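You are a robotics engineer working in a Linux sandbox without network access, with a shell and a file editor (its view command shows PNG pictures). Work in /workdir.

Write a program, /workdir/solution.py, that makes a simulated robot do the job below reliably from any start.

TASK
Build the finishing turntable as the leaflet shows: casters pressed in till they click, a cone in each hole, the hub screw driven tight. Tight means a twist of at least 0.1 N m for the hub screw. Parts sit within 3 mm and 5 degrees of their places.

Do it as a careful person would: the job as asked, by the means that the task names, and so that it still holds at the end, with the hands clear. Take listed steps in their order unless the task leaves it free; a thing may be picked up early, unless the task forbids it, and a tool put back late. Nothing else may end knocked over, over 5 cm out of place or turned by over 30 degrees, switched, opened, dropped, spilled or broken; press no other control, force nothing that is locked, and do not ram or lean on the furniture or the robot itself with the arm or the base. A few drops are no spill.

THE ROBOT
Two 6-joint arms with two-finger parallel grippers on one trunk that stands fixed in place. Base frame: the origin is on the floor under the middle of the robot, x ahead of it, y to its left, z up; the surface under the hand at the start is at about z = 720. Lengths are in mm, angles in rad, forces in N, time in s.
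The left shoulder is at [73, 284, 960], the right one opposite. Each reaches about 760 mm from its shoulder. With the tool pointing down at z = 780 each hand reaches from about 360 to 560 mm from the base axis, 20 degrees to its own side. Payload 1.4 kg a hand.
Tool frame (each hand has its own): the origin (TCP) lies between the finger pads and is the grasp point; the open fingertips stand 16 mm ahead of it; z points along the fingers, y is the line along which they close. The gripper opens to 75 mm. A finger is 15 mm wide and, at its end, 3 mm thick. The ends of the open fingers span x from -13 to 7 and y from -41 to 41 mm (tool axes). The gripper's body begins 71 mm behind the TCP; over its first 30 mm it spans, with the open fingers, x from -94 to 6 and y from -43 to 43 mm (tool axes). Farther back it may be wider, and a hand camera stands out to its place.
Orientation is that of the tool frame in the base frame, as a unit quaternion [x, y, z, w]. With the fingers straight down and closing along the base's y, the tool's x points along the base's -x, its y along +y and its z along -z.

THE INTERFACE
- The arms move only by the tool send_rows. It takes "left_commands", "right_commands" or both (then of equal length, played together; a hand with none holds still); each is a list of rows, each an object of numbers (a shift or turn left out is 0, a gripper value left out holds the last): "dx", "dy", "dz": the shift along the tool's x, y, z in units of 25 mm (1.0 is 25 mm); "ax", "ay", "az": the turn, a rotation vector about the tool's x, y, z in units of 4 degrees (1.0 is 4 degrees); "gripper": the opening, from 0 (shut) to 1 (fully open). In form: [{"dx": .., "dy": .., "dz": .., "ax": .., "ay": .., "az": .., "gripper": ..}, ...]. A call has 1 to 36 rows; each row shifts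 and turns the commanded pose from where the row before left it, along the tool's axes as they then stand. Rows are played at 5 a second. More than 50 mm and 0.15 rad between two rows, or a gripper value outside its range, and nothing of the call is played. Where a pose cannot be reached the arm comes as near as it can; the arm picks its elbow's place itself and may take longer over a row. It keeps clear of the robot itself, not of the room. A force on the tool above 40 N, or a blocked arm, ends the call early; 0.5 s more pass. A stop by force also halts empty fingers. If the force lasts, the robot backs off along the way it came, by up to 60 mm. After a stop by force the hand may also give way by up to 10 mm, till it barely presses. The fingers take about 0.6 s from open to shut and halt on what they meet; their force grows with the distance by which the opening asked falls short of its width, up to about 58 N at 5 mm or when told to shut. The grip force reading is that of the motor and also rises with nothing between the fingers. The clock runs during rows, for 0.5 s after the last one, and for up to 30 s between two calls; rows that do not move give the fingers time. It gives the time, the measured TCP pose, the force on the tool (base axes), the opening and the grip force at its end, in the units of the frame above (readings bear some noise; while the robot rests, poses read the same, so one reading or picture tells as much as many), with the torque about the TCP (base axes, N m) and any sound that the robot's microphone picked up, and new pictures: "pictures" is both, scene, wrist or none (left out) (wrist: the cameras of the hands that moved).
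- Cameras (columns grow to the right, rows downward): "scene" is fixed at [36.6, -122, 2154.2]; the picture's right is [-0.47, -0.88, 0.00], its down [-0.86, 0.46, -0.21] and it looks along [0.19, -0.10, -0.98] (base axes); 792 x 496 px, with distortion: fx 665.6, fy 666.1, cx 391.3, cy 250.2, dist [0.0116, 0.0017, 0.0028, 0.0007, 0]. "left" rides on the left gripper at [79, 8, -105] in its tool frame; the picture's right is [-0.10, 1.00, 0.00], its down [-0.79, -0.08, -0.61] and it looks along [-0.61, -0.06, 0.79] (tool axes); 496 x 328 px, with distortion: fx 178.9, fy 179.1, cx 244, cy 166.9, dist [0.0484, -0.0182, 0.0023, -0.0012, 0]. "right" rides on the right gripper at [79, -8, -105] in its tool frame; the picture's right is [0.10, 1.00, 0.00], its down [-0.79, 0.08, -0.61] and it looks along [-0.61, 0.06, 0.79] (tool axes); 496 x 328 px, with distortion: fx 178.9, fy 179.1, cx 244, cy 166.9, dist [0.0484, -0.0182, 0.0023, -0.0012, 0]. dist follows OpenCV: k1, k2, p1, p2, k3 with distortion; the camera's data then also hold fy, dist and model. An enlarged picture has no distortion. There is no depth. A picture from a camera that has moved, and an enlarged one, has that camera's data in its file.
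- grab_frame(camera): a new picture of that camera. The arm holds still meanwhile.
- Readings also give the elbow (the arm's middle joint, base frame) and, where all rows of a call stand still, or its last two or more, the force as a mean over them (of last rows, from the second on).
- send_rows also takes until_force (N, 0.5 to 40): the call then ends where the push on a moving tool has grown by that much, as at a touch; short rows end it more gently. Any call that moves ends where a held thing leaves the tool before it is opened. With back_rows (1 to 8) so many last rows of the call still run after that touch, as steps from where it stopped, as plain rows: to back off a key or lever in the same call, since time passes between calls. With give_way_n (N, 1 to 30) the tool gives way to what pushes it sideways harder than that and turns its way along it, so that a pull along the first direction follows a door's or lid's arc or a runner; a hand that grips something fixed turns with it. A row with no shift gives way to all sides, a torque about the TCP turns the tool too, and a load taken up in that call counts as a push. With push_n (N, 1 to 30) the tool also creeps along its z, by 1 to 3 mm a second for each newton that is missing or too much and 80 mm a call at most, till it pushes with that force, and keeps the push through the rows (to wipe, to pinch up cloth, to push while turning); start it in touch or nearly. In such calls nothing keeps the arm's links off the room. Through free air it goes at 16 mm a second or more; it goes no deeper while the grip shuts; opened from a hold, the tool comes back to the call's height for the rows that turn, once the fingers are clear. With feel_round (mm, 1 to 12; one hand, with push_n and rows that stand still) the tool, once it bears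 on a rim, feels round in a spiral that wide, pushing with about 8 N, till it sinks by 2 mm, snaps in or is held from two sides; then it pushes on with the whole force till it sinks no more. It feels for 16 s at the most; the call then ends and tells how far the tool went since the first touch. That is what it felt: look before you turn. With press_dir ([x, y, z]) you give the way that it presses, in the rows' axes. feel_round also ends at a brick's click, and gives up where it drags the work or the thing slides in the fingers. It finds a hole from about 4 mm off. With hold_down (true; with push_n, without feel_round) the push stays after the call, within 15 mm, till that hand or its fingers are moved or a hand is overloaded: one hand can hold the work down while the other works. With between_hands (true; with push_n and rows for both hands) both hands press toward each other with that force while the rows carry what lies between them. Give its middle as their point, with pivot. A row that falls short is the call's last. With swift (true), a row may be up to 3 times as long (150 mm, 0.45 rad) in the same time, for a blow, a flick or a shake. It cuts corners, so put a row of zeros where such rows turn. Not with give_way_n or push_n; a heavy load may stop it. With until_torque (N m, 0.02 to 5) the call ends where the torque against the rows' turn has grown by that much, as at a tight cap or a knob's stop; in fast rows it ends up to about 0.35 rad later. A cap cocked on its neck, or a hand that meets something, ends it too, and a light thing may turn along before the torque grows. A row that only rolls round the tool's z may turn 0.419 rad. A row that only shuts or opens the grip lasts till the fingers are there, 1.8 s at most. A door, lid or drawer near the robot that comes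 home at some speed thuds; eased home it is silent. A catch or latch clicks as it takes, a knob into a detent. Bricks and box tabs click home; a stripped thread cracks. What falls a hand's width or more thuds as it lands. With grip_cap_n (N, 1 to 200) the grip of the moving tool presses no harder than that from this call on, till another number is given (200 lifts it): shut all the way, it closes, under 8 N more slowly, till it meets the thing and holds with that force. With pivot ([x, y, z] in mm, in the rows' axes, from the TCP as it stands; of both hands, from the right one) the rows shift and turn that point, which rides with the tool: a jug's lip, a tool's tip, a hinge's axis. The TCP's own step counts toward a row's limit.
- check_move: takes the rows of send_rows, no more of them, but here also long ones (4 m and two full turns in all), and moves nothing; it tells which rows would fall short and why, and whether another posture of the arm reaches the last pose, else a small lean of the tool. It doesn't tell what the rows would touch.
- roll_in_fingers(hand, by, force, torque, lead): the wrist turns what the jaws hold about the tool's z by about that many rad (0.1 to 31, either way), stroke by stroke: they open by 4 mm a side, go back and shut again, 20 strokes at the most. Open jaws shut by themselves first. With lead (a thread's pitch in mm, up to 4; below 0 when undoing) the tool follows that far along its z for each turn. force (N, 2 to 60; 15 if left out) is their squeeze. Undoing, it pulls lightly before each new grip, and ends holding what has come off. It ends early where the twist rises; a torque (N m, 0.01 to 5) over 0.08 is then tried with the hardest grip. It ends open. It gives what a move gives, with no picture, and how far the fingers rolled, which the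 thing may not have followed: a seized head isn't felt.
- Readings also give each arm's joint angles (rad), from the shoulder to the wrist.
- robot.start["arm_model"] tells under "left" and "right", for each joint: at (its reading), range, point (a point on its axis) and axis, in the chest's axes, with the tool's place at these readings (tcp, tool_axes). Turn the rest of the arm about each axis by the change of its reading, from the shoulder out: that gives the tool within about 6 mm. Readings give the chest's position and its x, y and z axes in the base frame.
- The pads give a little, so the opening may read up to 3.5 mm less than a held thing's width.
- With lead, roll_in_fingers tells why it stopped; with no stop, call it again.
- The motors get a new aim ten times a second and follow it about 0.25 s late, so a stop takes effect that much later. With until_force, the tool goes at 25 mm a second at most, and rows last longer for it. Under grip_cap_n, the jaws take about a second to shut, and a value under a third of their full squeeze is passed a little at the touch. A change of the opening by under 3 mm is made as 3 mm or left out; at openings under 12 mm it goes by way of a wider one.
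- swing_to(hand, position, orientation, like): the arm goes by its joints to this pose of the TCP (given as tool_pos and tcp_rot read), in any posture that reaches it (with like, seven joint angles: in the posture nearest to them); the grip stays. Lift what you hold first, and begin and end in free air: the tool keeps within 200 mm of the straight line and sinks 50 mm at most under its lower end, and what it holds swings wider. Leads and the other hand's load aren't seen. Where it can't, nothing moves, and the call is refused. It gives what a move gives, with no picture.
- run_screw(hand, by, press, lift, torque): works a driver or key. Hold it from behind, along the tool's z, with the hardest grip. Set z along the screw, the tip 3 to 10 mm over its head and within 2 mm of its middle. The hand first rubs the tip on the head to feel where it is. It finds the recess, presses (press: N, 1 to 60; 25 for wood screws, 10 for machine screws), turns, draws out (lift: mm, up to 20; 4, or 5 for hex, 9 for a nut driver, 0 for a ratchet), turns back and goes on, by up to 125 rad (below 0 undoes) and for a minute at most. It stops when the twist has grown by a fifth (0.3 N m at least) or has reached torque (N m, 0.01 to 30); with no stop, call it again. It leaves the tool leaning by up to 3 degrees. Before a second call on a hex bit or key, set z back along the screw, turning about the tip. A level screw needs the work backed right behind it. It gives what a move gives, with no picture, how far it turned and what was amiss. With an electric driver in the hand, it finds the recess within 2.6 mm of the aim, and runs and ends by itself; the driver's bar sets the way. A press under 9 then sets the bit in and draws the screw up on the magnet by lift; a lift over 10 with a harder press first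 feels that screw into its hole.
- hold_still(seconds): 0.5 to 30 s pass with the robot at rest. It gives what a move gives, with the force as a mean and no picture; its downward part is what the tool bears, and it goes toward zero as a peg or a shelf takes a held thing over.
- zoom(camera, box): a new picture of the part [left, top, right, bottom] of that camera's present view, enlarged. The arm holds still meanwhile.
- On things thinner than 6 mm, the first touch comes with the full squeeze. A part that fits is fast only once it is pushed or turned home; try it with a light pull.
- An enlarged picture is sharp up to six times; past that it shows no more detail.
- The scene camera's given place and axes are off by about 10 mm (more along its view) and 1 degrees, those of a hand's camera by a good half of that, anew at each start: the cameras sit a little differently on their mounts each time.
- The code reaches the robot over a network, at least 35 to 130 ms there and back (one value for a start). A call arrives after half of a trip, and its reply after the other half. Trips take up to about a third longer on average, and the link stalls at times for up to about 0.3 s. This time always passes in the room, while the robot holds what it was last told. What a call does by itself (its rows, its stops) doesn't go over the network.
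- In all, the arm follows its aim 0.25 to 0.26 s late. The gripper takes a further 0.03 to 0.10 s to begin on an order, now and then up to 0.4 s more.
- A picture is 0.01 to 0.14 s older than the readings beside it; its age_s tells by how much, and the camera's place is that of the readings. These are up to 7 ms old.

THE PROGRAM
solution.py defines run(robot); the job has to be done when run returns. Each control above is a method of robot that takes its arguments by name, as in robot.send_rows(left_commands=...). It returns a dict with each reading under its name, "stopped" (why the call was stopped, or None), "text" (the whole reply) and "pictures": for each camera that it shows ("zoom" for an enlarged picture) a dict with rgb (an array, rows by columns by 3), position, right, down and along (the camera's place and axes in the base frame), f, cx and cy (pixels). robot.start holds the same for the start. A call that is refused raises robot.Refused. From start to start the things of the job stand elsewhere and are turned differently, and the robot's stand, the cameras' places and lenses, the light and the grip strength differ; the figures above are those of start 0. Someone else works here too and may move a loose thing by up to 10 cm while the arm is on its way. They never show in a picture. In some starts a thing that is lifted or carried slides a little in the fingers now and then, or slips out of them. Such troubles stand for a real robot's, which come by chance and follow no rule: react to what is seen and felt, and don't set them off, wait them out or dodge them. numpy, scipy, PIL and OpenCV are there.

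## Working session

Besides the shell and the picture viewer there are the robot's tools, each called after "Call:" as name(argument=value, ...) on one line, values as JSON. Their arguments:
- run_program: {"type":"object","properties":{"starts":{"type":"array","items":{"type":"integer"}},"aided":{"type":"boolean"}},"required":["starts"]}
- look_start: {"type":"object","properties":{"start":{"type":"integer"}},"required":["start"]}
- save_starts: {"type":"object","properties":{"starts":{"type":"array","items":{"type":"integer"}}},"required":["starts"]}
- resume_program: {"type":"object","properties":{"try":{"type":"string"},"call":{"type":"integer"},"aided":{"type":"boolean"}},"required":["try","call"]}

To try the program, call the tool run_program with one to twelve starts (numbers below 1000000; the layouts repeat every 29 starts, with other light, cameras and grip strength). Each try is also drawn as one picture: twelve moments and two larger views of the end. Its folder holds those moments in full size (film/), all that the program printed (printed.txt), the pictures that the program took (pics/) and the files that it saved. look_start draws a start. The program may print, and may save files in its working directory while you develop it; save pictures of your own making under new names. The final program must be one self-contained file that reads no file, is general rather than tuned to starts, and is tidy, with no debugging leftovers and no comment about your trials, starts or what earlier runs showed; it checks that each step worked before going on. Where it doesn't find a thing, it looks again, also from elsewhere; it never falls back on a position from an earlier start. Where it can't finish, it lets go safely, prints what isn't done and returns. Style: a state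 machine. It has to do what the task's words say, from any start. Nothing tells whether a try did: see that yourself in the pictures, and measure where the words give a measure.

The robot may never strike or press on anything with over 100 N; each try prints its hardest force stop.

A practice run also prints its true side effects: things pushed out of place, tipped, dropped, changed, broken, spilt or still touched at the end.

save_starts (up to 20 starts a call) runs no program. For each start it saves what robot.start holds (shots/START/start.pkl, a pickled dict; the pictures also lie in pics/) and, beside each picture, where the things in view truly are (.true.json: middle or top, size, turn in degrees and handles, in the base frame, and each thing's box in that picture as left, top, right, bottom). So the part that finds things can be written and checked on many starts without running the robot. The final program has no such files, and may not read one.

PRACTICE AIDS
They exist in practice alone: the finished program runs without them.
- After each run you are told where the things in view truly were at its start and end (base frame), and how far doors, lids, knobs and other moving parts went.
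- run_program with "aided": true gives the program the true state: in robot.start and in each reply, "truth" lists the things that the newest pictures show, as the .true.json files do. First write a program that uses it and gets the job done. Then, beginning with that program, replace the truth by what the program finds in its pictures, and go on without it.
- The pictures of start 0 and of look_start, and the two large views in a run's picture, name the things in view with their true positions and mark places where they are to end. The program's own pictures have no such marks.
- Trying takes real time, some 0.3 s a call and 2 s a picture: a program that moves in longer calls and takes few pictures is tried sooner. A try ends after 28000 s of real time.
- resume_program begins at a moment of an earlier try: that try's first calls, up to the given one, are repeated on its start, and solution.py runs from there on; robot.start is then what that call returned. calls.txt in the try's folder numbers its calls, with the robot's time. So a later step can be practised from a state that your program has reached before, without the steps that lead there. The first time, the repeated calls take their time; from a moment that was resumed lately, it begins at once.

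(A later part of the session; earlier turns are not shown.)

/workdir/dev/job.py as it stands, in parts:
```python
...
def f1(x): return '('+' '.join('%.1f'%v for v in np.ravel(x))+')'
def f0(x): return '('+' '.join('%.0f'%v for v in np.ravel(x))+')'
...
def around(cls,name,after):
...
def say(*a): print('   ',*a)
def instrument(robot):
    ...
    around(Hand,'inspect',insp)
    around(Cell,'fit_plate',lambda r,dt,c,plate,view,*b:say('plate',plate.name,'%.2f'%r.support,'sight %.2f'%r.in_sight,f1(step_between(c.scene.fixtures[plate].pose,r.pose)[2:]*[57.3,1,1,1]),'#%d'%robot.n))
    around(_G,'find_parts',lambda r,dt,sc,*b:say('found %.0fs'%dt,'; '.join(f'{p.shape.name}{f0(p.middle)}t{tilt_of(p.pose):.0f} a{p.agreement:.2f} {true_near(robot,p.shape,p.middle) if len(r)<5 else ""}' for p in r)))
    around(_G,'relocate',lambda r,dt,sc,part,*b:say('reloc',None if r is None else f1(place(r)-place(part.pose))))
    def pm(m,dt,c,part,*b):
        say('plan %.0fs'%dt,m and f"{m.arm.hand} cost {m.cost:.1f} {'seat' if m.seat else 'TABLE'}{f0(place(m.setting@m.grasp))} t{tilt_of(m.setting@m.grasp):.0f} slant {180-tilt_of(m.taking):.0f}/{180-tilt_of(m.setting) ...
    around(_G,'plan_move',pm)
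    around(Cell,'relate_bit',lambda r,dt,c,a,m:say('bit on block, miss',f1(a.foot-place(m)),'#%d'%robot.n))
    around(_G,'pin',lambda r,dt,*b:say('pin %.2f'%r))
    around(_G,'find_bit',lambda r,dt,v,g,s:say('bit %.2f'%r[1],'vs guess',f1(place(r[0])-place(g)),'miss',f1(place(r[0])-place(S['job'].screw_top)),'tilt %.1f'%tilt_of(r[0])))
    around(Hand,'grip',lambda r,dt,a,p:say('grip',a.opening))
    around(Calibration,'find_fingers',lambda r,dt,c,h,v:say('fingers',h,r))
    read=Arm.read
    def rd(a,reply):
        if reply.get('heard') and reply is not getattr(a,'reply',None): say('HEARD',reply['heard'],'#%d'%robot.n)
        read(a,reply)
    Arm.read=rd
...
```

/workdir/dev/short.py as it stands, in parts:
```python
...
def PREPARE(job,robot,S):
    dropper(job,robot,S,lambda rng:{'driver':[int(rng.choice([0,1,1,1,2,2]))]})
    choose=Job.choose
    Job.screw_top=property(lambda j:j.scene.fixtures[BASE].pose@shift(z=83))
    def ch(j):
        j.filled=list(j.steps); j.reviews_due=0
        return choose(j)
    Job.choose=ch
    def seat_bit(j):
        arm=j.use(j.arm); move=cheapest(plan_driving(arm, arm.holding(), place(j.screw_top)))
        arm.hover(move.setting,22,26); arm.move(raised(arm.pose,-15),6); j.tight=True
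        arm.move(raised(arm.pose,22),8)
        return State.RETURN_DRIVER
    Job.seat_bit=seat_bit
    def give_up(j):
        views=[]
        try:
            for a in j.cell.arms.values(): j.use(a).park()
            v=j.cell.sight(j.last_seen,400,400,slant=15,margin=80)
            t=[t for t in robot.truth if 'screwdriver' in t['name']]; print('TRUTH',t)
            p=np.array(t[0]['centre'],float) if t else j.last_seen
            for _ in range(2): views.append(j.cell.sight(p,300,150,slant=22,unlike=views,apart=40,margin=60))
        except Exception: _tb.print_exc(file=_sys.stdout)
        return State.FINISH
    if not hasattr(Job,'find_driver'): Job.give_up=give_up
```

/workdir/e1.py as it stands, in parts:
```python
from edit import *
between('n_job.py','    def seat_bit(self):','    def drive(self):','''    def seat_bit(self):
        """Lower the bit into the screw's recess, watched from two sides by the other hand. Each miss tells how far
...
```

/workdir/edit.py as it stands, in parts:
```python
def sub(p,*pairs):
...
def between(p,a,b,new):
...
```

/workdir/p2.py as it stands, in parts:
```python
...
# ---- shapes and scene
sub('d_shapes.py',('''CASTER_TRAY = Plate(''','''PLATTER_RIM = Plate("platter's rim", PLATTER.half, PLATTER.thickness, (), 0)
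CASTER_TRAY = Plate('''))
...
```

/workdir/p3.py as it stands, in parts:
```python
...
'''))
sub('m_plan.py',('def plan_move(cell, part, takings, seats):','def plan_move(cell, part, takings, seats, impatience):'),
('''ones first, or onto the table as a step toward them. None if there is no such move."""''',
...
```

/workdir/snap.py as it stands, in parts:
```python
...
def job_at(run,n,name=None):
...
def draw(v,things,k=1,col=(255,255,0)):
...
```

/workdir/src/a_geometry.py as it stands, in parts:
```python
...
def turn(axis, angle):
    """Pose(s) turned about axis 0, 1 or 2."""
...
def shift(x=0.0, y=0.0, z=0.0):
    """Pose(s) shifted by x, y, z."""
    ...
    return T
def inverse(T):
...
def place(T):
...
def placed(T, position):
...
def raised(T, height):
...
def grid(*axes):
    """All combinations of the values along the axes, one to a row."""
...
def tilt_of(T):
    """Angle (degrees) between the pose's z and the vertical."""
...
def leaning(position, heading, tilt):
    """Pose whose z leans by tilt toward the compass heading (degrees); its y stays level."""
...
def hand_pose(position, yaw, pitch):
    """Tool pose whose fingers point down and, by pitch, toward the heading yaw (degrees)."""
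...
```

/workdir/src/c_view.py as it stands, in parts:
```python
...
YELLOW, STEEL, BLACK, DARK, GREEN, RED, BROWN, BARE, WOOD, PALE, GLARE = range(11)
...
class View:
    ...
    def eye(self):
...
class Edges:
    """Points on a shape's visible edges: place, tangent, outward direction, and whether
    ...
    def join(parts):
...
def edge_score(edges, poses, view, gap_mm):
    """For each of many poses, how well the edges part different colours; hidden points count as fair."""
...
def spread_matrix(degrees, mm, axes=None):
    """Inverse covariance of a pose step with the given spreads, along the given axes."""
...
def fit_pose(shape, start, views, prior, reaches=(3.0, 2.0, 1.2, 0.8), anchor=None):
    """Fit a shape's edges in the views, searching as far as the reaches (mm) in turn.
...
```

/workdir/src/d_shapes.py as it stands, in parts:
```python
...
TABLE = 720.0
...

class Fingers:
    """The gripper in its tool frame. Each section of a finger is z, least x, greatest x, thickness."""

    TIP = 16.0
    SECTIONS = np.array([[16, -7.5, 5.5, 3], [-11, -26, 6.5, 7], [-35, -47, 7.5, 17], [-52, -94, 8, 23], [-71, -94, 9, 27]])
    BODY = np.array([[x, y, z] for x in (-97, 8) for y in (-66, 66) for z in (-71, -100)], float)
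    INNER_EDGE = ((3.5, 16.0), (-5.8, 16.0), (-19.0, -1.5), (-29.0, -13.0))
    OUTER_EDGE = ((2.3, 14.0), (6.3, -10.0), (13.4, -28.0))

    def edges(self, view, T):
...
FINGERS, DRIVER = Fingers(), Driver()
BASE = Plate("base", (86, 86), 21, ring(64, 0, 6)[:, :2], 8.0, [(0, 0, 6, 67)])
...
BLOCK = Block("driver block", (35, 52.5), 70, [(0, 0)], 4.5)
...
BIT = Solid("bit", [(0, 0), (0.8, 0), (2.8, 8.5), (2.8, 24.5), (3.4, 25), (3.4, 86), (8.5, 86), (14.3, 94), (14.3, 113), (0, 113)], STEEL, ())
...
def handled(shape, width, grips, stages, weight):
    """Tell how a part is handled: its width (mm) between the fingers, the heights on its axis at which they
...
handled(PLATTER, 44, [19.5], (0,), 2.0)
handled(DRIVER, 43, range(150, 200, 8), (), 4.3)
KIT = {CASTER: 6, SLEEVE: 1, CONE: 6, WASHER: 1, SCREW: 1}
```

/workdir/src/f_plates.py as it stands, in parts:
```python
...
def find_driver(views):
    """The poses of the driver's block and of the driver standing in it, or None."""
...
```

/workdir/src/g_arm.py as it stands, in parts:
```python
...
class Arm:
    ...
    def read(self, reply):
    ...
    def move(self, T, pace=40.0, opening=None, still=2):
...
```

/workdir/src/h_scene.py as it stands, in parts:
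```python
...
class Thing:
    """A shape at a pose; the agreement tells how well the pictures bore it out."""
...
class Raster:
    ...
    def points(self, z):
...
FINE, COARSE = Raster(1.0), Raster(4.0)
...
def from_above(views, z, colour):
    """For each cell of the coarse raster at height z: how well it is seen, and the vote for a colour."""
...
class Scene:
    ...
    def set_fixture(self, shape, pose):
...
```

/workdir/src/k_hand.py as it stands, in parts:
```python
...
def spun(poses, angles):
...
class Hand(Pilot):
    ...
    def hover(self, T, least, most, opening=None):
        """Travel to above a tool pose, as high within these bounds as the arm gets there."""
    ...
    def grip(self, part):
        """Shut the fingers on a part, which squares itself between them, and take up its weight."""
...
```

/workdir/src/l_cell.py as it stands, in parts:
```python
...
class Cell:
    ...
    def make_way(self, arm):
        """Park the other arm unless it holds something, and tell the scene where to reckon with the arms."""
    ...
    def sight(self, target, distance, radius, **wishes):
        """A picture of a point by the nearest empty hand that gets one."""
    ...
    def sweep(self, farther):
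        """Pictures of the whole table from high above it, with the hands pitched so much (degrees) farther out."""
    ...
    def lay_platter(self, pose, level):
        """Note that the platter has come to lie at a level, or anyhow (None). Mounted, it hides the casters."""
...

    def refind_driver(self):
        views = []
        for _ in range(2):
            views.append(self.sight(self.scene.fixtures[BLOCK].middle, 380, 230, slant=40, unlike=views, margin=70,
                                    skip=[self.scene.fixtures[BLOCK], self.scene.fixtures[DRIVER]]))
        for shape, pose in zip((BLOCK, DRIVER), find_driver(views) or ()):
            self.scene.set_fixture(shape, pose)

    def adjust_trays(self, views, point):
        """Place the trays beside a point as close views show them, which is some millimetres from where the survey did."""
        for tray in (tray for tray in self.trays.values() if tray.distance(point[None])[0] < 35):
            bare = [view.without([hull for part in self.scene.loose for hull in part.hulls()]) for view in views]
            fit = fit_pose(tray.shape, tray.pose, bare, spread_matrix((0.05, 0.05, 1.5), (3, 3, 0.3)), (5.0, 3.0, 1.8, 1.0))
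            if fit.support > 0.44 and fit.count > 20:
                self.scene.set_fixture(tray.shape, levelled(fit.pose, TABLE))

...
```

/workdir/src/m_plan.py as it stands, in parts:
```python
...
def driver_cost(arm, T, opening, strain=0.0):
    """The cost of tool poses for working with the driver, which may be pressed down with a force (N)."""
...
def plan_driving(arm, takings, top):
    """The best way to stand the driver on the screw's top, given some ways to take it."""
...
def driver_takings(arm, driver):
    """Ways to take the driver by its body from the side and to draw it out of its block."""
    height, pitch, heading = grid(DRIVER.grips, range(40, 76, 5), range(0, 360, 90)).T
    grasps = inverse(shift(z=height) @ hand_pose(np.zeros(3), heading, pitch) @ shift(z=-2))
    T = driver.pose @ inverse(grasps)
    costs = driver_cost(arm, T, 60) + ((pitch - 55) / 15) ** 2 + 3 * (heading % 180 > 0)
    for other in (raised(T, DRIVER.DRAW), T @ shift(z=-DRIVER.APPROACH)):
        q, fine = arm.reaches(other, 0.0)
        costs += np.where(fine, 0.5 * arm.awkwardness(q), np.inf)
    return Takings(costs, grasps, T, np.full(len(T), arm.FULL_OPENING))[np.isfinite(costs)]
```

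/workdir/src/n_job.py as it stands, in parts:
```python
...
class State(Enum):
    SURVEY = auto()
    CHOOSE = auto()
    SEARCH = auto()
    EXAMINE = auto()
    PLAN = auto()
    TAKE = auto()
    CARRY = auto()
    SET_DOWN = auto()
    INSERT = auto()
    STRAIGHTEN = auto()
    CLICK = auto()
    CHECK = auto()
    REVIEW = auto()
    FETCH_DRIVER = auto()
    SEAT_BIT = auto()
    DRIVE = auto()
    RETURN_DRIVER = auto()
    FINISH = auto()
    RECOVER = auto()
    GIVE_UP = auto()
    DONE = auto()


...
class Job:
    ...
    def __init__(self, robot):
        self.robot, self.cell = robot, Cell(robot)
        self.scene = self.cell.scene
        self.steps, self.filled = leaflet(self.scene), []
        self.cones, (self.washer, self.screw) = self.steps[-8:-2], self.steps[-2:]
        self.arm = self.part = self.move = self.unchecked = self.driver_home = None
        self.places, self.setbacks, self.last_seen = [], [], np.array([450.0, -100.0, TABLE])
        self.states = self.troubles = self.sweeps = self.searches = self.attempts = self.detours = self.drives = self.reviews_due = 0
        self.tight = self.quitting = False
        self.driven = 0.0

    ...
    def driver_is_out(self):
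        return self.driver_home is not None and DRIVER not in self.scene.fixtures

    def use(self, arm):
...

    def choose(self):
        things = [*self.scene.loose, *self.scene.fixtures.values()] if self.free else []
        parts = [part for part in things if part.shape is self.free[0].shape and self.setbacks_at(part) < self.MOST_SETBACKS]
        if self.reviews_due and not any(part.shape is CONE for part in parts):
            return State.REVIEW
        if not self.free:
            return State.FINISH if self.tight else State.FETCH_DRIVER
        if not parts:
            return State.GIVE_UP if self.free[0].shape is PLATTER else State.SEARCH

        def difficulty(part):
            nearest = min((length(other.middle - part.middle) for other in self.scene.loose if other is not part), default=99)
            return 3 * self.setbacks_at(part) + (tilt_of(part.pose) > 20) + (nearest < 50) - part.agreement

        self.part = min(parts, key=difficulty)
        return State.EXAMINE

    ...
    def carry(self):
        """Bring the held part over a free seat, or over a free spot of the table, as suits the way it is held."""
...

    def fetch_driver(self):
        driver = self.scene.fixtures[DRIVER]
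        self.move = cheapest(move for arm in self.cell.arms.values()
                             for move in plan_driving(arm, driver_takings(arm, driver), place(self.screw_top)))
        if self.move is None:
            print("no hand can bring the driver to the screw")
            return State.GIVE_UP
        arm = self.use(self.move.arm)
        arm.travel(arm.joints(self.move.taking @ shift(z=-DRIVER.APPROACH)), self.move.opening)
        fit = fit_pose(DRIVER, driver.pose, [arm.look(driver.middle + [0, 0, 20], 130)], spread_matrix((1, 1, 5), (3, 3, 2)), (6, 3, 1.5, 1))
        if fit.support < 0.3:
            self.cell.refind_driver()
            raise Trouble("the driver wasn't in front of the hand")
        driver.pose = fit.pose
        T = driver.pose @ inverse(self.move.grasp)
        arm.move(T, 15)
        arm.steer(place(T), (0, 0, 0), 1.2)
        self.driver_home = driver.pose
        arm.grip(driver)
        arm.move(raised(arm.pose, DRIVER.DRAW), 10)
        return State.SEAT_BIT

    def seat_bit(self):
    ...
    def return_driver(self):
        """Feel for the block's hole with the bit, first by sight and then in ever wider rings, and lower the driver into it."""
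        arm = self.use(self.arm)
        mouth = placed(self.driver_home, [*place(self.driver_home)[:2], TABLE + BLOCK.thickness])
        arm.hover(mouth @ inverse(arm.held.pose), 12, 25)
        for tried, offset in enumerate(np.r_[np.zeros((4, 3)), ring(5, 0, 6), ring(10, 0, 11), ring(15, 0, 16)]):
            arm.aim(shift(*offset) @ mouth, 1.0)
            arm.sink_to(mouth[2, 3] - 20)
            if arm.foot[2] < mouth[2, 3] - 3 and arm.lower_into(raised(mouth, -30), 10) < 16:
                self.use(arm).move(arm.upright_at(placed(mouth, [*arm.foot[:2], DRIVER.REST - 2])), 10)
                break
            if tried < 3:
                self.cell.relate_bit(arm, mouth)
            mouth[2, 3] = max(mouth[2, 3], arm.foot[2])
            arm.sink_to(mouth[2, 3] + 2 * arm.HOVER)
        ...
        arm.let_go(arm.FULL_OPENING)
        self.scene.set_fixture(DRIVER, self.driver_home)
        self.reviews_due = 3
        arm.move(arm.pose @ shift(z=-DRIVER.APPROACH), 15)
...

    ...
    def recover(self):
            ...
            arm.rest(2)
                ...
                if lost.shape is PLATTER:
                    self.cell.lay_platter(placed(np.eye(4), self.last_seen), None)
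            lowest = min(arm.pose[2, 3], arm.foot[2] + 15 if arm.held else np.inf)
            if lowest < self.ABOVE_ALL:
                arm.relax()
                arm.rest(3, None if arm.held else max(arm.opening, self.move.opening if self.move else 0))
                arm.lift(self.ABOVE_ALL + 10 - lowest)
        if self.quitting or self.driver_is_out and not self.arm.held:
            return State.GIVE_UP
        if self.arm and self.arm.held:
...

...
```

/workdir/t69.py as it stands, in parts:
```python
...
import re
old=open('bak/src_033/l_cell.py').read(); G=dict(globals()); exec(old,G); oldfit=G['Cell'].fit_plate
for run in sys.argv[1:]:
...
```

```bash
cd /workdir; cat src/j_pilot.py
```

```text
# ---------------------------------------------------------------- finding ways for an arm

class Pilot(Arm):
    """An arm that keeps clear of what the scene holds, and passes above any small part, known or not."""

    LOWEST_WAY, LINK_RADII = 835, np.repeat([45, 38], [6, 2])

    def __init__(self, robot, hand, calibration, scene):
        super().__init__(robot, hand, calibration)
        self.scene, self.shunned, self.baffled = scene, [], 0
        self.parked = joints_for(self.side, hand_pose([300, 370 * self.side, 1060], 0, 20))

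    def links(self, q):
        """Points along the forearm, and in the motor that stands out from the wrist."""
        points, axes, tool = joint_frames(self.side, q)
        forearm = points[..., 3:4, :] + (points[..., 2:3, :] - points[..., 3:4, :]) * np.linspace(0, 1, 6)[:, None]
        wrist = points[..., 4, :] + place(self.tool(q)) - place(tool)
        return np.concatenate([forearm, wrist[..., None, :] + self.side * axes[..., 4:5, :] * [[45], [76]]], -2)

    def note_place(self, q):
        """Enter this arm in the scene at these joint angles, for the other one to keep clear of."""
        hand = np.array([[-12, 0, -15, 50], [-44, 0, -80, 85], [-44, 0, -170, 50], [80, 0, -115, 35]], float)
        spheres = [np.c_[carry(self.tool(q), hand[:, :3]), hand[:, 3]], np.c_[self.links(q), self.LINK_RADII + 5]]
        if self.held:
            spheres.append(np.c_[carry(self.tool(q) @ self.held.pose, self.held.shape.spheres[:, :3]), self.held.shape.spheres[:, 3]])
        self.scene.arms[self.hand] = Thing(Balls(np.concatenate(spheres)), np.eye(4))

    def gaps(self, q, opening, skip=(), held=None):
        """How far each piece of the hand, a held thing and the links is from anything else, at joint angles (n x 6)."""
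        spheres, skip = FINGERS.spheres(opening), [*skip, self.scene.arms.get(self.hand)]
        spheres[:, 3] += 0.04 * (FINGERS.TIP - spheres[:, 2])
        if held:
            spheres = np.r_[spheres, np.c_[carry(held.pose, held.shape.spheres[:, :3]), held.shape.spheres[:, 3]]]
        hand = self.scene.distance(carry(self.tool(q), spheres[:, :3]), skip) - spheres[:, 3]
        return np.c_[hand, self.scene.distance(self.links(q), skip) - self.LINK_RADII]

    def clearance(self, q, opening, held=None):
        return self.gaps(q, opening, held=held).min(-1)

    def reaches(self, T, room=0.06):
        """Joint angles for poses, and which of them are truly within reach."""
        q = self.joints(T)
        return q, (joint_room(q) > room) & (length(place(self.tool(q)) - place(T)) < 1.0)

    def between(self, a, b):
        step = step_between(forward(self.side, a), forward(self.side, b))
        span = max(length(step[3:]) / 42, length(step[:3]) / 0.125, abs(b - a).max() / 0.125)
        return a + eased(span)[:, None] * (b - a)

    def awkwardness(self, q):
        """The cost of joint angles near their ends, with a nearly straight elbow or a twisted wrist, or like some
        at which things went wrong."""
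        return (12 * np.maximum(0.3 - joint_room(q), 0) + 50 * np.maximum(0.95 - q[:, 2], 0) ** 2 + 0.3 * q[:, 5] ** 2
                + 2 * (q[:, 4] - np.pi / 2) ** 2 + self.dislike(q))

    def dislike(self, q):
        """The cost of joint angles near shunned ones, and of closing the fingers along the same line at the same spot."""
        cost, T = 0.0, self.tool(q) if self.shunned else None
        for other in self.shunned:
            S = self.tool(other)
            alike = (length(place(T) - place(S)) < 25) & (abs(T[:, :3, 1] @ S[:3, 1]) > 0.9)
            cost += 8 * np.exp(-(length(q - other) / 0.35) ** 2) + 6 * alike
        return cost

    def escapes(self, q, height, pace=40.0):
        """Paths from joint angles to a pose that much higher: straight up, drawn in or out, or a little way up
        and then by the joints."""
        T = self.tool(q)
        inward = unit((shoulder(self.side) - place(T)) * [1, 1, 0])
        for drift in (0 * inward, 0.3 * inward, [0.3, 0, 0], 0.7 * inward, [0.7, 0, -0.2], inward - [0, 0, 0.3]):
            path, fine = self.reaches(straight(T, shift(*height * (drift + np.array([0, 0, 1]))) @ T, pace), 0.0)
            if fine.all():
                yield path
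        path, fine = self.reaches(straight(T, raised(T, min(height, 30)), 20), 0.0)
        first = np.r_[[q], path[np.cumprod(fine) > 0]]
        ends = [first[-1] - 0.9 * np.eye(6)[self.LIFT]] + [np.r_[q[0] + aside, self.parked[1:5], q[5]] for aside in (0, 0.4, -0.4)]
        for end in ends:
            way = np.linspace(first[-1], end, 25)
            gained = place(self.tool(way))[:, 2] - T[2, 3]
            yield np.r_[first, self.between(first[-1], way[np.minimum(gained, height).argmax()])]

    def route(self, goal, opening):
        """The lowest way to the goal's joint angles that keeps clear, and by how much it does."""
        ends = np.array([self.q, goal])
        tight, spots = self.clearance(ends, opening, self.held), place(self.tool(ends))

        def spare(path):
            dense = np.concatenate([path, (path[1:] + path[:-1]) / 2])
            gone = length(place(self.tool(dense))[:, None] - spots)
            needed = np.minimum((np.minimum(tight, 30) - 3 + 0.2 * np.maximum(gone - 25, 0)).min(1), 25)
            return (self.clearance(dense, opening, self.held) - needed).min()

        def first_clear(paths):
            best = None
            for path in paths:
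                trial = path, spare(path)
                best = trial if best is None or trial[1] > best[1] else best
                if best[1] >= 0:
                    break
            return best

        def by_level(level):
            up, down = (first_clear(self.escapes(q, level - z))[0] if level > z + 10 else np.array([q])
                        for q, z in zip(ends, spots[:, 2]))
            return np.concatenate([up[len(up) < 2:], self.between(up[-1], down[-1]), down[-2::-1], [goal]])

        nearby = length((spots[1] - spots[0])[:2]) < 25 and abs(goal - self.q).max() < 0.5
        return first_clear(by_level(level) for level in [0] * int(nearby) + [*range(self.LOWEST_WAY, 1200, 45)])

    def travel(self, goal, opening=None, daring=1):
        """Go round all obstacles to the goal's joint angles."""
        path, spare = self.route(goal, max(self.opening, opening or 0))
        if spare < -15 * daring:
            self.shunned.append(goal)
            self.baffled += 1
            raise NoWay(f"the {self.hand} arm has no clear way")
        self.baffled = 0
        self.follow(path, opening)
        if path[:, 2].min() < 1.0:
            self.reorder(self.order)

    def park(self):
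        if abs(self.q - self.parked).max() > 0.1:
            self.travel(self.parked, daring=1 + self.baffled / 2)

    def viewpoints(self, target, distance, slant=25.0, unlike=(), apart=40.0, margin=25.0, skip=()):
        """Joint angles, the best first, to see a point from about that far and at that slant from the
        vertical, if possible from another direction than the views that it should be unlike."""
        bearing = np.degrees(np.arctan2(*(target - shoulder(self.side))[1::-1]))
        yaw, pitch, stretch = grid(bearing + np.arange(-100, 101, 20), np.arange(-25, 66, 10), [1, 1.3, 1.7, 2.3]).T
        T = hand_pose(np.zeros(3), yaw, pitch)
        camera = place(inverse(self.calibration.tool_in_camera(self.hand)))
        sight = T[:, :3, :3] @ [-0.26, 0, 0.966]
        T = placed(T, target - sight * distance * stretch[:, None] - T[:, :3, :3] @ camera)
        q, fine = self.reaches(T)
        cost = (abs(np.degrees(np.arccos(np.minimum(-sight[:, 2], 1))) - slant) / 15 + 2.5 * np.log(stretch)
                + 0.4 * abs(q - self.q).max(1) + 2 * np.maximum(0.9 - q[:, 2], 0))
        for view in unlike:
            cost += np.maximum(apart - np.degrees(np.arccos(np.clip(sight @ unit(target - view.eye), -1, 1))), 0) / 7
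        refused = []
        for k in (k for k in np.argsort(cost) if fine[k]):
            line = target - sight[k] * np.arange(35, distance * stretch[k] - 20, 12)[:, None]
            if all(length(q[k] - other) > 0.4 for other in refused) \
                    and self.scene.distance(line, [*skip, self.scene.arms.get(self.hand)]).min() > 8 \
                    and self.clearance(q[k:k + 1], self.opening, held=self.held)[0] > margin:
                yield q[k]
                refused.append(q[k])

    def look(self, target, radius):
        """An enlarged picture in which what the hand holds is masked."""
        view = super().look(target, radius)
        return view.without(self.held.shape.hulls(view.tool @ self.held.pose)) if self.held else view
```

```bash
cd /workdir; for d in runs/037_start* runs/038_start*; do awk '/^#/{s=$4} s=="FETCH_DRIVER" && /grip/{printf "%s ", $2}' $d/out.txt; done; echo; cat src/g_arm.py | sed -n 1,223p; cat edit.py; sed -n 1,30p src/f_plates.py | grep -n LEVEL
```

```text
41.9 41.7 41.8 42.0 41.8 42.1 41.8 41.9 41.9 41.8 42.0 41.9 41.7 41.9 42.2 41.8 41.7 41.7 42.1 
# ---------------------------------------------------------------- moving an arm

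class Trouble(Exception):
    """A step didn't work out; the text says what was seen or felt."""


class NoWay(Trouble):
    """A move wasn't begun, as there is no way for it."""


def read_pose(reply, hand):
    T = placed(np.eye(4), reply[f"{hand}_tool_pos"])
    T[:3, :3] = Rotation.from_quat(reply[f"{hand}_tcp_rot"]).as_matrix()
    return T


def row_between(A, B):
    """The row that takes the commanded pose from A to B."""
    step = step_between(np.eye(4), inverse(A) @ B)
    return dict(zip(("ax", "ay", "az", "dx", "dy", "dz"), np.r_[np.degrees(step[:3]) / 4, step[3:] / 25].tolist()))


def eased(span):
    """Fractions of a move that starts and ends gently; span is its length in full-speed rows."""
    count = int(np.ceil(max(1.5 * span, 2.2 * np.sqrt(span), 1)))
    return (1 - np.cos(np.pi * np.arange(1, count + 1) / count)) / 2


def straight(A, B, pace=40.0):
    """Poses, one to a row, on the straight way from A to B."""
    step = step_between(A, B)
    return np.array([nudged(A, part * step) for part in eased(max(length(step[3:]) / pace, length(step[:3]) / 0.12))])


class Arm:
    """One arm. Friction leaves each joint short of its order by a lag, and a force on the tool bends
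    the soft joints; the orders make up for both."""

    LEAST_LAG = np.array([0.008, 0.0055, 0.008, 0.011, 0.013, 0.0125])
    LAG_BY_TORQUE = np.array([0, 0.0018, 0.0012, 0.0045, 0.010, 0])
    DROOP = np.array([0, 0.00055, 0.0002, 0, 0, 0])
    STIFFNESS = np.array([100.0, 100.0, 115.0, 13.0, 13.0, 13.0])
    FULL_OPENING = 75.0
    LIFT, STEERING = 1, [1, 3, 4]

    def __init__(self, robot, hand, calibration):
        self.robot, self.hand, self.side, self.calibration = robot, hand, SIDES[hand], calibration
        self.lens = robot.start["pictures"][hand]
        self.held, self.sounds = None, []
        self.read(robot.start)
        self.order, self.anchored = self.q, False

    def read(self, reply):
        self.reply = reply
        self.q = np.delete(reply[f"{self.hand}_joint angles"], 2)
        self.opening, self.twist = reply[f"{self.hand}_grip_width"], reply[f"{self.hand}_ft_torque"][2]
        self.sounds += [reply["heard"]] if reply.get("heard") else []

    def jacobian(self, q, point):
        """How a point (tool axes) turns and shifts with each joint, one joint to a row."""
        points, axes, tool = joint_frames(self.side, q)
        return np.concatenate([axes, np.cross(axes, carry(tool, np.array([point], float)) - points)], -1)

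    def torques(self, q, force, point):
        """Joint torques (N m) that exert a force (base axes) at a point (tool axes)."""
        return 1e-3 * self.jacobian(q, point)[..., 3:] @ force

    def bearing(self, q):
        """Joint torques that bear the held thing."""
        return self.torques(q, [0, 0, self.held.shape.weight], self.held.middle) if self.held else np.zeros(6)

    def strain(self, q):
        """How far the orders must lie from the joints to hold them still, and by how much friction makes them lag."""
        weight, bearing = gravity_torques(*joint_frames(self.side, q)), self.bearing(q)
        return bearing / self.STIFFNESS - self.DROOP * weight, self.LEAST_LAG + self.LAG_BY_TORQUE * abs(weight - bearing)

    def sag(self, q):
        return -self.calibration.values[self.hand][6:12] * self.bearing(q)

    def play(self, q):
        return np.tanh((self.order - q - self.strain(q)[0]) / 0.004)

    def tool(self, q, play=0.0):
        return self.calibration.tool(self.hand, q + self.sag(q), play)

    @property
    def pose(self):
        return self.tool(self.q, self.play(self.q))

    def joints(self, T):
        q = self.calibration.joints(self.hand, T)
        return q - self.sag(q)

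    def swing(self, q):
        T = forward(self.side, q)
        self.read(self.robot.swing_to(hand=self.hand, position=place(T).tolist(), like=np.insert(q, 2, 0).tolist(),
                                      orientation=Rotation.from_matrix(T[:3, :3]).as_quat().tolist()))
        self.order, self.anchored = q, True

    def reorder(self, order):
        """Give a nearby order outright. Rows only shift the last command, which strays from the orders
        after a stop and when the arm is nearly straight."""
        try:
            self.swing(np.clip(order, JOINT_LOW, JOINT_HIGH))
        except self.robot.Refused:
            self.anchored = True
            self.send([order] * 2, anchoring=False)

    def anchor(self):
        if not self.anchored:
            self.reorder(self.order)

    def rows(self, orders):
        rows, last = [], self.order
        for order in orders:
            step = step_between(forward(self.side, last), forward(self.side, order))
            count = int(max(length(step[3:]) / 47, length(step[:3]) / 0.143)) + 1
            poses = forward(self.side, np.linspace(last, order, count + 1))
            rows += [row_between(A, B) for A, B in zip(poses, poses[1:])]
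            last = order
        return rows

    def send(self, orders, opening=None, anchoring=True):
        """Play joint orders, one to a row. A stop that isn't by force or by a loss may pass where
        the arm has all but arrived; a laden arm's orders lie well above it."""
        orders = np.clip(orders, JOINT_LOW, JOINT_HIGH)
        rows = self.rows(orders)
        if opening is not None:
            rows[0]["gripper"] = float(np.clip(opening / self.FULL_OPENING, 0, 1))
        for first in range(0, len(rows), 36):
            self.read(self.robot.send_rows(**{f"{self.hand}_commands": rows[first:first + 36]}))
            reasons = [value for key, value in self.reply.items() if value and (key == "stopped" or "out of reach" in key)]
            if reasons:
                self.order, self.anchored = self.q + self.strain(self.q)[0], False
                short = place(forward(self.side, orders[-1])) - place(forward(self.side, self.q))
                if length(short[:2]) > 30 or not -30 < short[2] < 80 or any(words in reasons[0] for words in ("force", "left the tool")):
                    raise Trouble(f"the {self.hand} arm was stopped: {reasons[0]}")
                return self.anchor() if anchoring else None
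        self.order = orders[-1]

    def orders_along(self, path):
        """Orders that take the joints truly along a path of joint angles."""
        slack, first = self.calibration.slack(self.hand), self.strain(self.q)[0]
        held, order, orders = self.q - slack * self.play(self.q), self.order - first, []
        for q, strain, lag in zip(path, *self.strain(np.array(path))):
            moving, sense = abs(q - held) > 0.0006, np.sign(q - held)
            if not orders:
                orders.append(np.where(moving, held + 0.8 * (lag + slack) * sense, order) + first)
            order, held = np.where(moving, q + (lag + slack) * sense, order), np.where(moving, q, held)
            orders.append(order + strain)
        return orders

    def follow(self, path, opening=None, still=2):
        self.anchor()
        orders = self.orders_along(path)
        self.send(orders + orders[-1:] * still, opening)

    def move(self, T, pace=40.0, opening=None, still=2):
        poses = straight(self.pose, T, pace)
        path = self.joints(poses).clip(JOINT_LOW, JOINT_HIGH)
        if length(place(self.tool(path)) - place(poses)).max() > 5:
            raise NoWay(f"the {self.hand} arm doesn't reach far enough")
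        self.follow(path, opening, still)

    def rest(self, rows=1, opening=None):
        self.anchor()
        self.send([self.order] * rows, opening)

    def relax(self):
        """Take the strain out of the joints where they stand."""
        self.reorder(self.q + self.strain(self.q)[0])

    def creep(self, step, rows=1, share=1.0):
        """Move some joints by a small step, allowing for a share of their lag, or for as much as they are
        already taut. The other joints are eased, so that friction holds them."""
        self.anchor()
        strain, lag = self.strain(self.q)
        gap, sense = self.order - self.q - strain, np.sign(step)
        taut = sense * (gap * sense).clip(share * lag, 2.2 * lag) + self.calibration.slack(self.hand) * (sense - self.play(self.q))
        start = self.q + strain + np.where(sense == 0, gap.clip(-0.5 * lag, 0.5 * lag), taut)
        self.send(start + np.outer(np.r_[np.linspace(0, 1, rows + 1)[rows < 2:], 1, 1], step))

    def steer(self, target, point, tolerances, rounds=5):
        """Bring a point of the tool to a target by the shoulder's lift and two joints of the wrist,
        till the share of each is within its tolerance (mm)."""
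        for _ in range(rounds):
            J, step = self.jacobian(self.q, point)[self.STEERING, 3:], np.zeros(6)
            needed = np.linalg.solve(J @ J.T + 100 * np.eye(3), J @ (target - place(self.pose @ shift(*point))))
            step[self.STEERING] = np.where(abs(needed) * length(J) > tolerances, needed.clip(-0.04, 0.04), 0)
            if not step.any():
                break
            self.creep(step, share=0.7)

    def sinking(self, point):
        """The way that a point of the tool goes for each mm that the shoulder alone sinks it, and the shoulder's turn for that."""
        way = self.jacobian(self.q, point)[self.LIFT, 3:]
        return way / -way[2], 1 / -way[2]

    def sink(self, point, depth, beyond=0.0, rows=4):
        """Lower a point of the tool by the shoulder alone, which keeps truly to its arc, and turn it that much (rad) beyond."""
        self.creep(np.eye(6)[self.LIFT] * (self.sinking(point)[1] * depth + beyond), rows)

    def press(self, force, point, seconds=1.0):
        """Push with a force (base axes) at a point of the tool that already bears on something."""
        strain = self.torques(self.q, np.array(force, float), point) / self.STIFFNESS
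        self.send(self.order + np.outer(np.r_[eased(5 * seconds / 1.5), 1], strain))

    def look(self, target, radius):
        """An enlarged picture of the surroundings of a point."""
        camera = self.pose @ inverse(self.calibration.tool_in_camera(self.hand))
        local = carry(inverse(camera), np.array([target], float))[0]
        size = np.array(self.lens["rgb"].shape[1::-1])
        half = np.clip(self.lens["f"] * radius / local[2], size[1] / 12, size[1] / 2) * size / size[1]
        middle = np.clip(local[:2] / local[2] * self.lens["f"] + [self.lens["cx"], self.lens["cy"]], half, size - half)
        return self.picture(np.r_[middle - half, middle + half])

    def picture(self, box):
        picture = self.robot.zoom(camera=self.hand, box=[float(edge) for edge in box])["pictures"]["zoom"]
        shown = picture_pose(picture) @ inverse(self.calibration.nominal[self.hand])
        q = self.q if length(place(shown) - place(forward(self.side, self.q))) < 1.5 else joints_for(self.side, shown)
        view = View(picture, self.hand, q + self.sag(q), self.play(q), self.opening)
        self.calibration.locate(view)
        return view
def sub(p,*pairs):
    p='/workdir/src/'+p if '/' not in p else p; s=open(p).read()
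    for a,b in pairs:
        assert a in s,(p,a)
        s=s.replace(a,b)
    open(p,'w').write(s)
def between(p,a,b,new):
    p='/workdir/src/'+p if '/' not in p else p; s=open(p).read(); i=s.index(a); j=s.index(b,i+1) if b else len(s)
    open(p,'w').write(s[:i]+new+s[j:])
```

```bash
cd /workdir; grep -n "^def \|^class \|^[A-Z_, ]* = " src/a_geometry.py src/f_plates.py | cut -c1-170; grep -n "def leaning" -A6 src/a_geometry.py; grep -n "def hand_pose" -A8 src/a_geometry.py; cat snap.py
```

```text
src/a_geometry.py:15:def turn(axis, angle):
src/a_geometry.py:18:    T = np.tile(np.eye(4), angle.shape + (1, 1))
src/a_geometry.py:26:def shift(x=0.0, y=0.0, z=0.0):
src/a_geometry.py:29:    T = np.tile(np.eye(4), p.shape[:-1] + (1, 1))
src/a_geometry.py:34:def inverse(T):
src/a_geometry.py:35:    U = np.array(T)
src/a_geometry.py:41:def carry(T, points):
src/a_geometry.py:46:def place(T):
src/a_geometry.py:50:def placed(T, position):
src/a_geometry.py:51:    U = np.array(T)
src/a_geometry.py:56:def raised(T, height):
src/a_geometry.py:60:def nudged(T, step):
src/a_geometry.py:62:    U = np.array(T)
src/a_geometry.py:68:def step_between(A, B):
src/a_geometry.py:73:def length(v):
src/a_geometry.py:77:def unit(v):
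src/a_geometry.py:81:def ring(radius, z, count, centre=(0.0, 0.0)):
src/a_geometry.py:86:def grid(*axes):
src/a_geometry.py:91:def tilt_of(T):
src/a_geometry.py:96:def leaning(position, heading, tilt):
src/a_geometry.py:101:def levelled(T, height):
src/a_geometry.py:106:FINGERS_DOWN = np.diag([-1.0, 1.0, -1.0, 1.0])
src/a_geometry.py:109:def hand_pose(position, yaw, pitch):
src/a_geometry.py:116:SIDES = {"left": 1.0, "right": -1.0}
src/a_geometry.py:117:SHOULDER_OUT, UPPER_ARM, FOREARM, WRIST = 20.0, 264.0, (245.0, 60.0), 74.0
src/a_geometry.py:118:WRIST_TO_TCP = np.array([44.0, 0.0, 166.25])
src/a_geometry.py:119:JOINT_LOW = np.array([-2.583, -1.535, 0.42, -1.535, 0.035, -2.059])
src/a_geometry.py:120:JOINT_HIGH = np.array([3.019, 2.059, 3.054, 1.535, 3.106, 2.059])
src/a_geometry.py:123:def shoulder(side):
src/a_geometry.py:127:def joint_frames(side, q):
src/a_geometry.py:135:        T = T @ link @ turn(axis, sense * (q[..., k] - zero))
src/a_geometry.py:141:def forward(side, q):
src/a_geometry.py:145:def joints_for(side, T):
src/a_geometry.py:149:    M = turn(2, -swing) @ T @ FINGERS_DOWN
src/a_geometry.py:163:def joint_room(q):
src/f_plates.py:3:def find_holes(view, height):
src/f_plates.py:22:def match_holes(plate, holes, least):
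src/f_plates.py:45:def find_plate(plate, view, holes, height, spread=(4.0, 15.0)):
src/f_plates.py:55:            J = np.array([(view.project(carry(nudged(T, 1e-4 * e), points)) - pixels).ravel() + gap
src/f_plates.py:57:            T = nudged(T, np.linalg.solve(J.T @ J + prior, J.T @ gap + prior @ step_between(T, level)))
src/f_plates.py:67:LEVEL = spread_matrix((0.05, 0.05, 30), (30, 30, 0.1))
src/f_plates.py:70:def darkest(views, point):
src/f_plates.py:77:def find_outline(plate, views, ignored):
src/f_plates.py:100:def likely_poses(shape, view, pose, span, spin, steps=4):
src/f_plates.py:114:def cone_votes(view, poses):
src/f_plates.py:120:def turn_platter(view, T, filled):
src/f_plates.py:135:def find_driver(views):
src/f_plates.py:162:def pin(view, shape, pose, others, span=7.0):
src/f_plates.py:173:def find_bit(views, guess, span):
96:def leaning(position, heading, tilt):
97-    """Pose whose z leans by tilt toward the compass heading (degrees); its y stays level."""
98-    return placed(turn(2, np.radians(heading)) @ turn(1, np.radians(tilt)), position)
99-
100-
101-def levelled(T, height):
102-    """The level pose at a height that has T's heading and lies straight above or below it."""
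109:def hand_pose(position, yaw, pitch):
110-    """Tool pose whose fingers point down and, by pitch, toward the heading yaw (degrees)."""
111-    return leaning(position, yaw, -np.asarray(pitch)) @ FINGERS_DOWN
112-
113-
114-# ---------------------------------------------------------------- arm kinematics
115-
116-SIDES = {"left": 1.0, "right": -1.0}
117-SHOULDER_OUT, UPPER_ARM, FOREARM, WRIST = 20.0, 264.0, (245.0, 60.0), 74.0
import sys,time,os
from devtools import *
exec(source()); exec(open('dev/rec.py').read()); exec(open('dev/job.py').read())
class FakeRobot:
    Refused=KeyError; n=t=0; truth=None
def job_at(run,n,name=None):
    s=[s for s in snapshots(run) if s[0]>=n and name in (None,s[2])][0]; print('snapshot',s[:3]); return restore(s[3],FakeRobot())
def views(run,a,b=None):
    out=[]
    with open(f'/workdir/runs/{run}/views.pkl','rb') as f:
        while True:
            try: t=pickle.load(f)
            except Exception: break
            n=t[8].get('n',0)
            if n>(b or a): break
            if n>=a:
                p=dict(t[1],rgb=cv2.imdecode(t[1]['rgb'],1)); v=View(p,*t[2:6]); v.pose,v.tool=t[6:8]; v.tag=t[0]; v.more=t[8]; v.n=n; out.append(v)
    return out
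def draw(v,things,k=1,col=(255,255,0)):
    im=cv2.resize(np.ascontiguousarray(v.rgb[...,::-1]),None,fx=k,fy=k)
    for t in things:
        if v.scale(t.middle)<50:
            for u in t.shape.edges(v,t.pose).seen(v,t.pose)[1]:
                if abs(u).max()<3000: cv2.circle(im,tuple(np.rint((u+.5)*k-.5).astype(int)),1,col,-1)
    cv2.putText(im,f'{v.n} {v.tag}',(4,22),0,.7,(0,255,255),2)
    return im
```

```bash
cd /workdir; cp -r src bak/src_038; cat > e.py <<'EOF'
from edit import *
sub('d_shapes.py',
('''class Fingers:
''','''class LyingDriver(Driver):
    """The driver out of its block, where its bit shows too."""

    def edges(self, view, T):
        return Edges.join([super().edges(view, T), BIT.edges(view, T)])


class Fingers:
'''),
('handled(DRIVER, 43,','handled(DRIVER, 42,'))
sub('f_plates.py',
('''def pin(view''','''def find_green_body(scene, views):
    """The middle and the heading (degrees) of the driver's body where it lies on the table, or None."""
    green = (from_above(views, TABLE + 35, GREEN)[1] > 0.5) & ~scene.crowded
    labels = cv2.connectedComponents(np.uint8(green))[1]
    patch = COARSE.points(TABLE + 30)[green & (labels == np.bincount(labels[green], minlength=1).argmax())]
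    if len(patch) * COARSE.cell ** 2 < 2000:
        return None
    x, y = np.linalg.eigh(np.cov(patch[:, :2].T))[1][:, -1]
    return patch.mean(0), np.degrees(np.arctan2(y, x))


def fit_lying_driver(views, middle, heading):
    """The best fit of the driver with its body about there, either way round and on any side."""
    shape, fits = LyingDriver(), []
    height, along, across, spin = grid(range(-10, 21, 6), range(-24, 25, 4), range(-12, 13, 4), range(-12, 13, 3)).T
    for end, roll in grid([0, 180], range(0, 360, 90)):
        body = turn(2, np.radians(roll)) @ shift(z=-DRIVER.BODY[:, 2].mean())
        likeliest = leaning(middle, heading + end, 0)
        starts = likeliest @ shift(along, across, height) @ leaning(np.zeros(3), spin, 90) @ body
        scores = sum(edge_score(shape.edges(view, likeliest @ turn(1, np.pi / 2) @ body)[::3], starts, view, 3.0) for view in views)
        fits.append(fit_pose(shape, starts[scores.argmax()], views, spread_matrix(8, 20), (10.0, 6.0, 4.0, 2.5, 1.5, 1.0)))
    return max(fits, key=lambda fit: fit.support)


def pin(view'''))
between('l_cell.py','    def refind_driver(self):','    def adjust_trays','''    def refind_driver(self, farther):
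        """Look for the driver all over the table, where it may have fallen, and else in its block; tells whether it is found."""
        scene, views = self.scene, []
        for arm in self.arms.values():
            self.make_way(arm)
        body, skip = find_green_body(scene, self.sweep(farther)), [scene.fixtures[BLOCK], scene.fixtures[DRIVER]]
        for _ in range(2):
            views.append(self.sight(body[0], 300, 200, slant=22, unlike=views, margin=70) if body else
                         self.sight(skip[0].middle, 380, 230, slant=40, unlike=views, margin=70, skip=skip))
        fit = body and fit_lying_driver(views, *body)
        found = [(DRIVER, fit.pose)] if fit and fit.support > 0.35 else list(zip((BLOCK, DRIVER), find_driver(views) or ()))
        for shape, pose in found:
            scene.set_fixture(shape, pose)
        return bool(found)

''')
sub('m_plan.py',
('''    height, pitch, heading = grid(DRIVER.grips, range(40, 76, 5), range(0, 360, 90)).T
    grasps = inverse(shift(z=height) @ hand_pose(np.zeros(3), heading, pitch) @ shift(z=-2))
''','''    height, pitch, heading, short = grid(DRIVER.grips, range(40, 86, 5), range(0, 360, 90), [2, 6]).T
    grasps = inverse(shift(z=height) @ hand_pose(np.zeros(3), heading, pitch) @ shift(z=-short))
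'''),
('+ 3 * (heading % 180 > 0)','+ 3 * (heading % 180 > 0) + short'),
('"""Ways to take the driver by its body from the side and to draw it out of its block."""','"""Ways to take the driver by its body from the side and to lift it."""'))
sub('n_job.py',
('''    FETCH_DRIVER = auto()
''','''    SEEK_DRIVER = auto()
    FETCH_DRIVER = auto()
'''),
('self.tight = self.quitting = False','self.tight = self.quitting = self.driver_is_lost = False'),
('''        return self.driver_home is not None and DRIVER not in self.scene.fixtures
''','''        driver = self.scene.fixtures.get(DRIVER)
        return self.driver_home is not None and bool(self.driver_is_lost or driver is None or tilt_of(driver.pose) > 30)
'''),
('''    def choose(self):
''','''    def choose(self):
        if self.driver_is_lost:
            return State.SEEK_DRIVER
'''),
('return State.FINISH if self.tight else State.FETCH_DRIVER','return State.FINISH if self.tight and not self.driver_is_out else State.FETCH_DRIVER'),
('''    def fetch_driver(self):
''','''    def seek_driver(self):
        if self.sweeps == 7:
            return State.GIVE_UP
        self.sweeps += 1
        self.driver_is_lost = not self.cell.refind_driver(12 * (self.sweeps % 2))
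        return State.CHOOSE

    def fetch_driver(self):
'''),
('''            self.cell.refind_driver()
''','''            self.driver_is_lost = True
'''),
('''        self.driver_home = driver.pose
        arm.grip(driver)
        arm.move(raised(arm.pose, DRIVER.DRAW), 10)
        return State.SEAT_BIT
''','''        self.driver_home = self.driver_home if self.driver_is_out else driver.pose
        arm.grip(driver)
        arm.move(raised(arm.pose, DRIVER.DRAW), 10)
        return State.RETURN_DRIVER if self.tight else State.SEAT_BIT
'''),
('''        arm.hover(mouth @ inverse(arm.held.pose), 12, 25)
''','''        turns = np.arange(-180, 180, 10)
        costs = driver_cost(arm, raised(spun(mouth, turns), 15) @ inverse(arm.held.pose), DRIVER.width) + abs(turns)
        mouth = mouth @ turn(2, np.radians(turns[costs.argmin()] if np.isfinite(costs).any() else 0))
        arm.hover(mouth @ inverse(arm.held.pose), 12, 25)
'''),
('self.scene.set_fixture(DRIVER, self.driver_home)\n        self.reviews_due = 3','self.scene.set_fixture(DRIVER, placed(mouth, place(self.driver_home)))\n        self.reviews_due = 3'),
('''                    self.cell.lay_platter(placed(np.eye(4), self.last_seen), None)
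''','''                    self.cell.lay_platter(placed(np.eye(4), self.last_seen), None)
                if lost.shape is DRIVER:
                    self.driver_is_lost, self.reviews_due = True, 3
'''),
('''        if self.quitting or self.driver_is_out and not self.arm.held:
''','''        if self.driver_is_lost and DRIVER not in self.scene.fixtures:
            self.scene.set_fixture(DRIVER, self.driver_home)
        if self.quitting:
'''))
sub('dev/short.py',("hasattr(Job,'find_driver')","hasattr(Job,'seek_driver')"),("j.filled=list(j.steps); j.reviews_due=0","j.filled=list(j.steps); j.reviews_due=0"))
sub('dev/job.py',("    around(_G,'pin',","    around(_G,'find_green_body',lambda r,dt,*b:say('green',r and (f0(r[0]),'%.0f'%r[1])))\n    around(_G,'fit_lying_driver',lambda r,dt,*b:say('lying %.2f'%r.support,f0(place(r.pose)),f0(carry(r.pose,DRIVER.BODY.mean(0)[None])),'t%.0f'%tilt_of(r.pose),f1(r.pose[2,:3]),'%.0fs'%dt))\n    around(_G,'pin',"))
EOF
python e.py; python build.py dev/job.py dev/drop.py dev/short.py; python lint.py
cat > t96.py <<'EOF'
exec(open('snap.py').read())
ims=[]
for s in range(80,88):
    vs=[v for v in views(f'038_start{s}',60,999) if v.tag=='GIVE_UP']
    job=job_at(f'038_start{s}',60,'GIVE_UP')
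    body=find_green_body(job.scene,vs); print(s,body)
    if body:
        t=time.time(); fit=fit_lying_driver(vs,*body); print('  %.2f'%fit.support,f0(place(fit.pose)),f0(carry(fit.pose,DRIVER.BODY.mean(0)[None])),tilt_of(fit.pose).round(),f1(fit.pose[2,:3]),round(time.time()-t,1))
        job.scene.set_fixture(DRIVER,fit.pose); d=job.scene.fixtures[DRIVER]
        for arm in job.cell.arms.values():
            tk=driver_takings(arm,d); m=plan_driving(arm,tk,place(job.scene.fixtures[BASE].pose@shift(z=83))) if len(tk.costs) else []
            print('    ',arm.hand,len(tk.costs),[round(x.cost,1) for x in m])
    for v in vs: v.tag=str(s); ims.append(cv2.resize(draw(v,[Thing(LyingDriver(),fit.pose)] if body else []),(326,216),interpolation=cv2.INTER_AREA))
    while len(ims)%3: ims.append(ims[0]*0)
while len(ims)%6: ims.append(ims[0]*0)
cv2.imwrite('view/a.png',np.vstack([np.hstack(ims[i:i+6]) for i in range(0,len(ims),6)]))
EOF
python t96.py
```

```text
3465 lines
unused local name genexpr
unused param view edges
unused param T edges
unused param T hulls
unused param view edges
unused param T edges
unused param T hulls
unused param T hulls
unused param opening hulls
unused param margin hulls
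unused local side hulls
unused local z hulls
unused local thickness hulls
unused param points distance
unused local spot split_moved
unused local spots darkest
unused local edges likely_poses
unused local sight find_bit
unused param least find_parts
unused param T widest
unused local start __init__
unused local arms sight
unused local view look_into
unused param impatience detours
unused local desperate plan
unknown attrs ['Refused', 'send_rows', 'start', 'swing_to', 'zoom']
never used ['KIT', '__getitem__', 'check', 'choose', 'click', 'drive', 'examine', 'fetch_driver', 'finish', 'give_up', 'plan', 'recover', 'return_driver', 'search', 'seat_bit', 'seek_driver', 'set_down', 'straighten', 'take']
long lines 24 total 3244
snapshot (76, 153.2, 'GIVE_UP')
80 (array([591.9 , 265.39, 750.  ]), np.float64(86.31434894337097))
  0.32 (627 410 745) (592 235 748) 89.0 (-0.1 -1.0 0.0) 4.9
     left 0 []
     right 0 []
snapshot (78, 164.6, 'GIVE_UP')
81 None
snapshot (80, 167.5, 'GIVE_UP')
82 (array([332.94,   3.82, 750.  ]), np.float64(83.18515616535838))
  0.54 (378 162 745) (326 -9 744) 90.0 (1.0 -0.1 -0.0) 4.8
     left 19 [np.float64(8.8)]
     right 0 []
snapshot (75, 152.3, 'GIVE_UP')
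83 (array([ 404.03, -435.08,  750.  ]), np.float64(90.10061071382009))
  0.53 (395 -265 749) (405 -444 751) 90.0 (0.3 1.0 0.0) 4.7
     left 0 []
     right 19 [np.float64(11.4)]
snapshot (81, 158.8, 'GIVE_UP')
84 (array([375.62,  57.46, 750.  ]), np.float64(64.7867248760664))
  0.55 (443 207 746) (367 45 742) 91.0 (-0.0 1.0 -0.0) 4.9
     left 51 [np.float64(10.7)]
     right 0 []
snapshot (75, 152.2, 'GIVE_UP')
85 (array([543.04, 164.4 , 750.  ]), np.float64(66.65271117570533))
  0.51 (610 324 765) (535 162 759) 92.0 (-1.0 0.0 -0.0) 5.1
     left 83 [np.float64(6.2)]
     right 0 []
snapshot (78, 158.3, 'GIVE_UP')
86 None
snapshot (74, 155.7, 'GIVE_UP')
87 None
```

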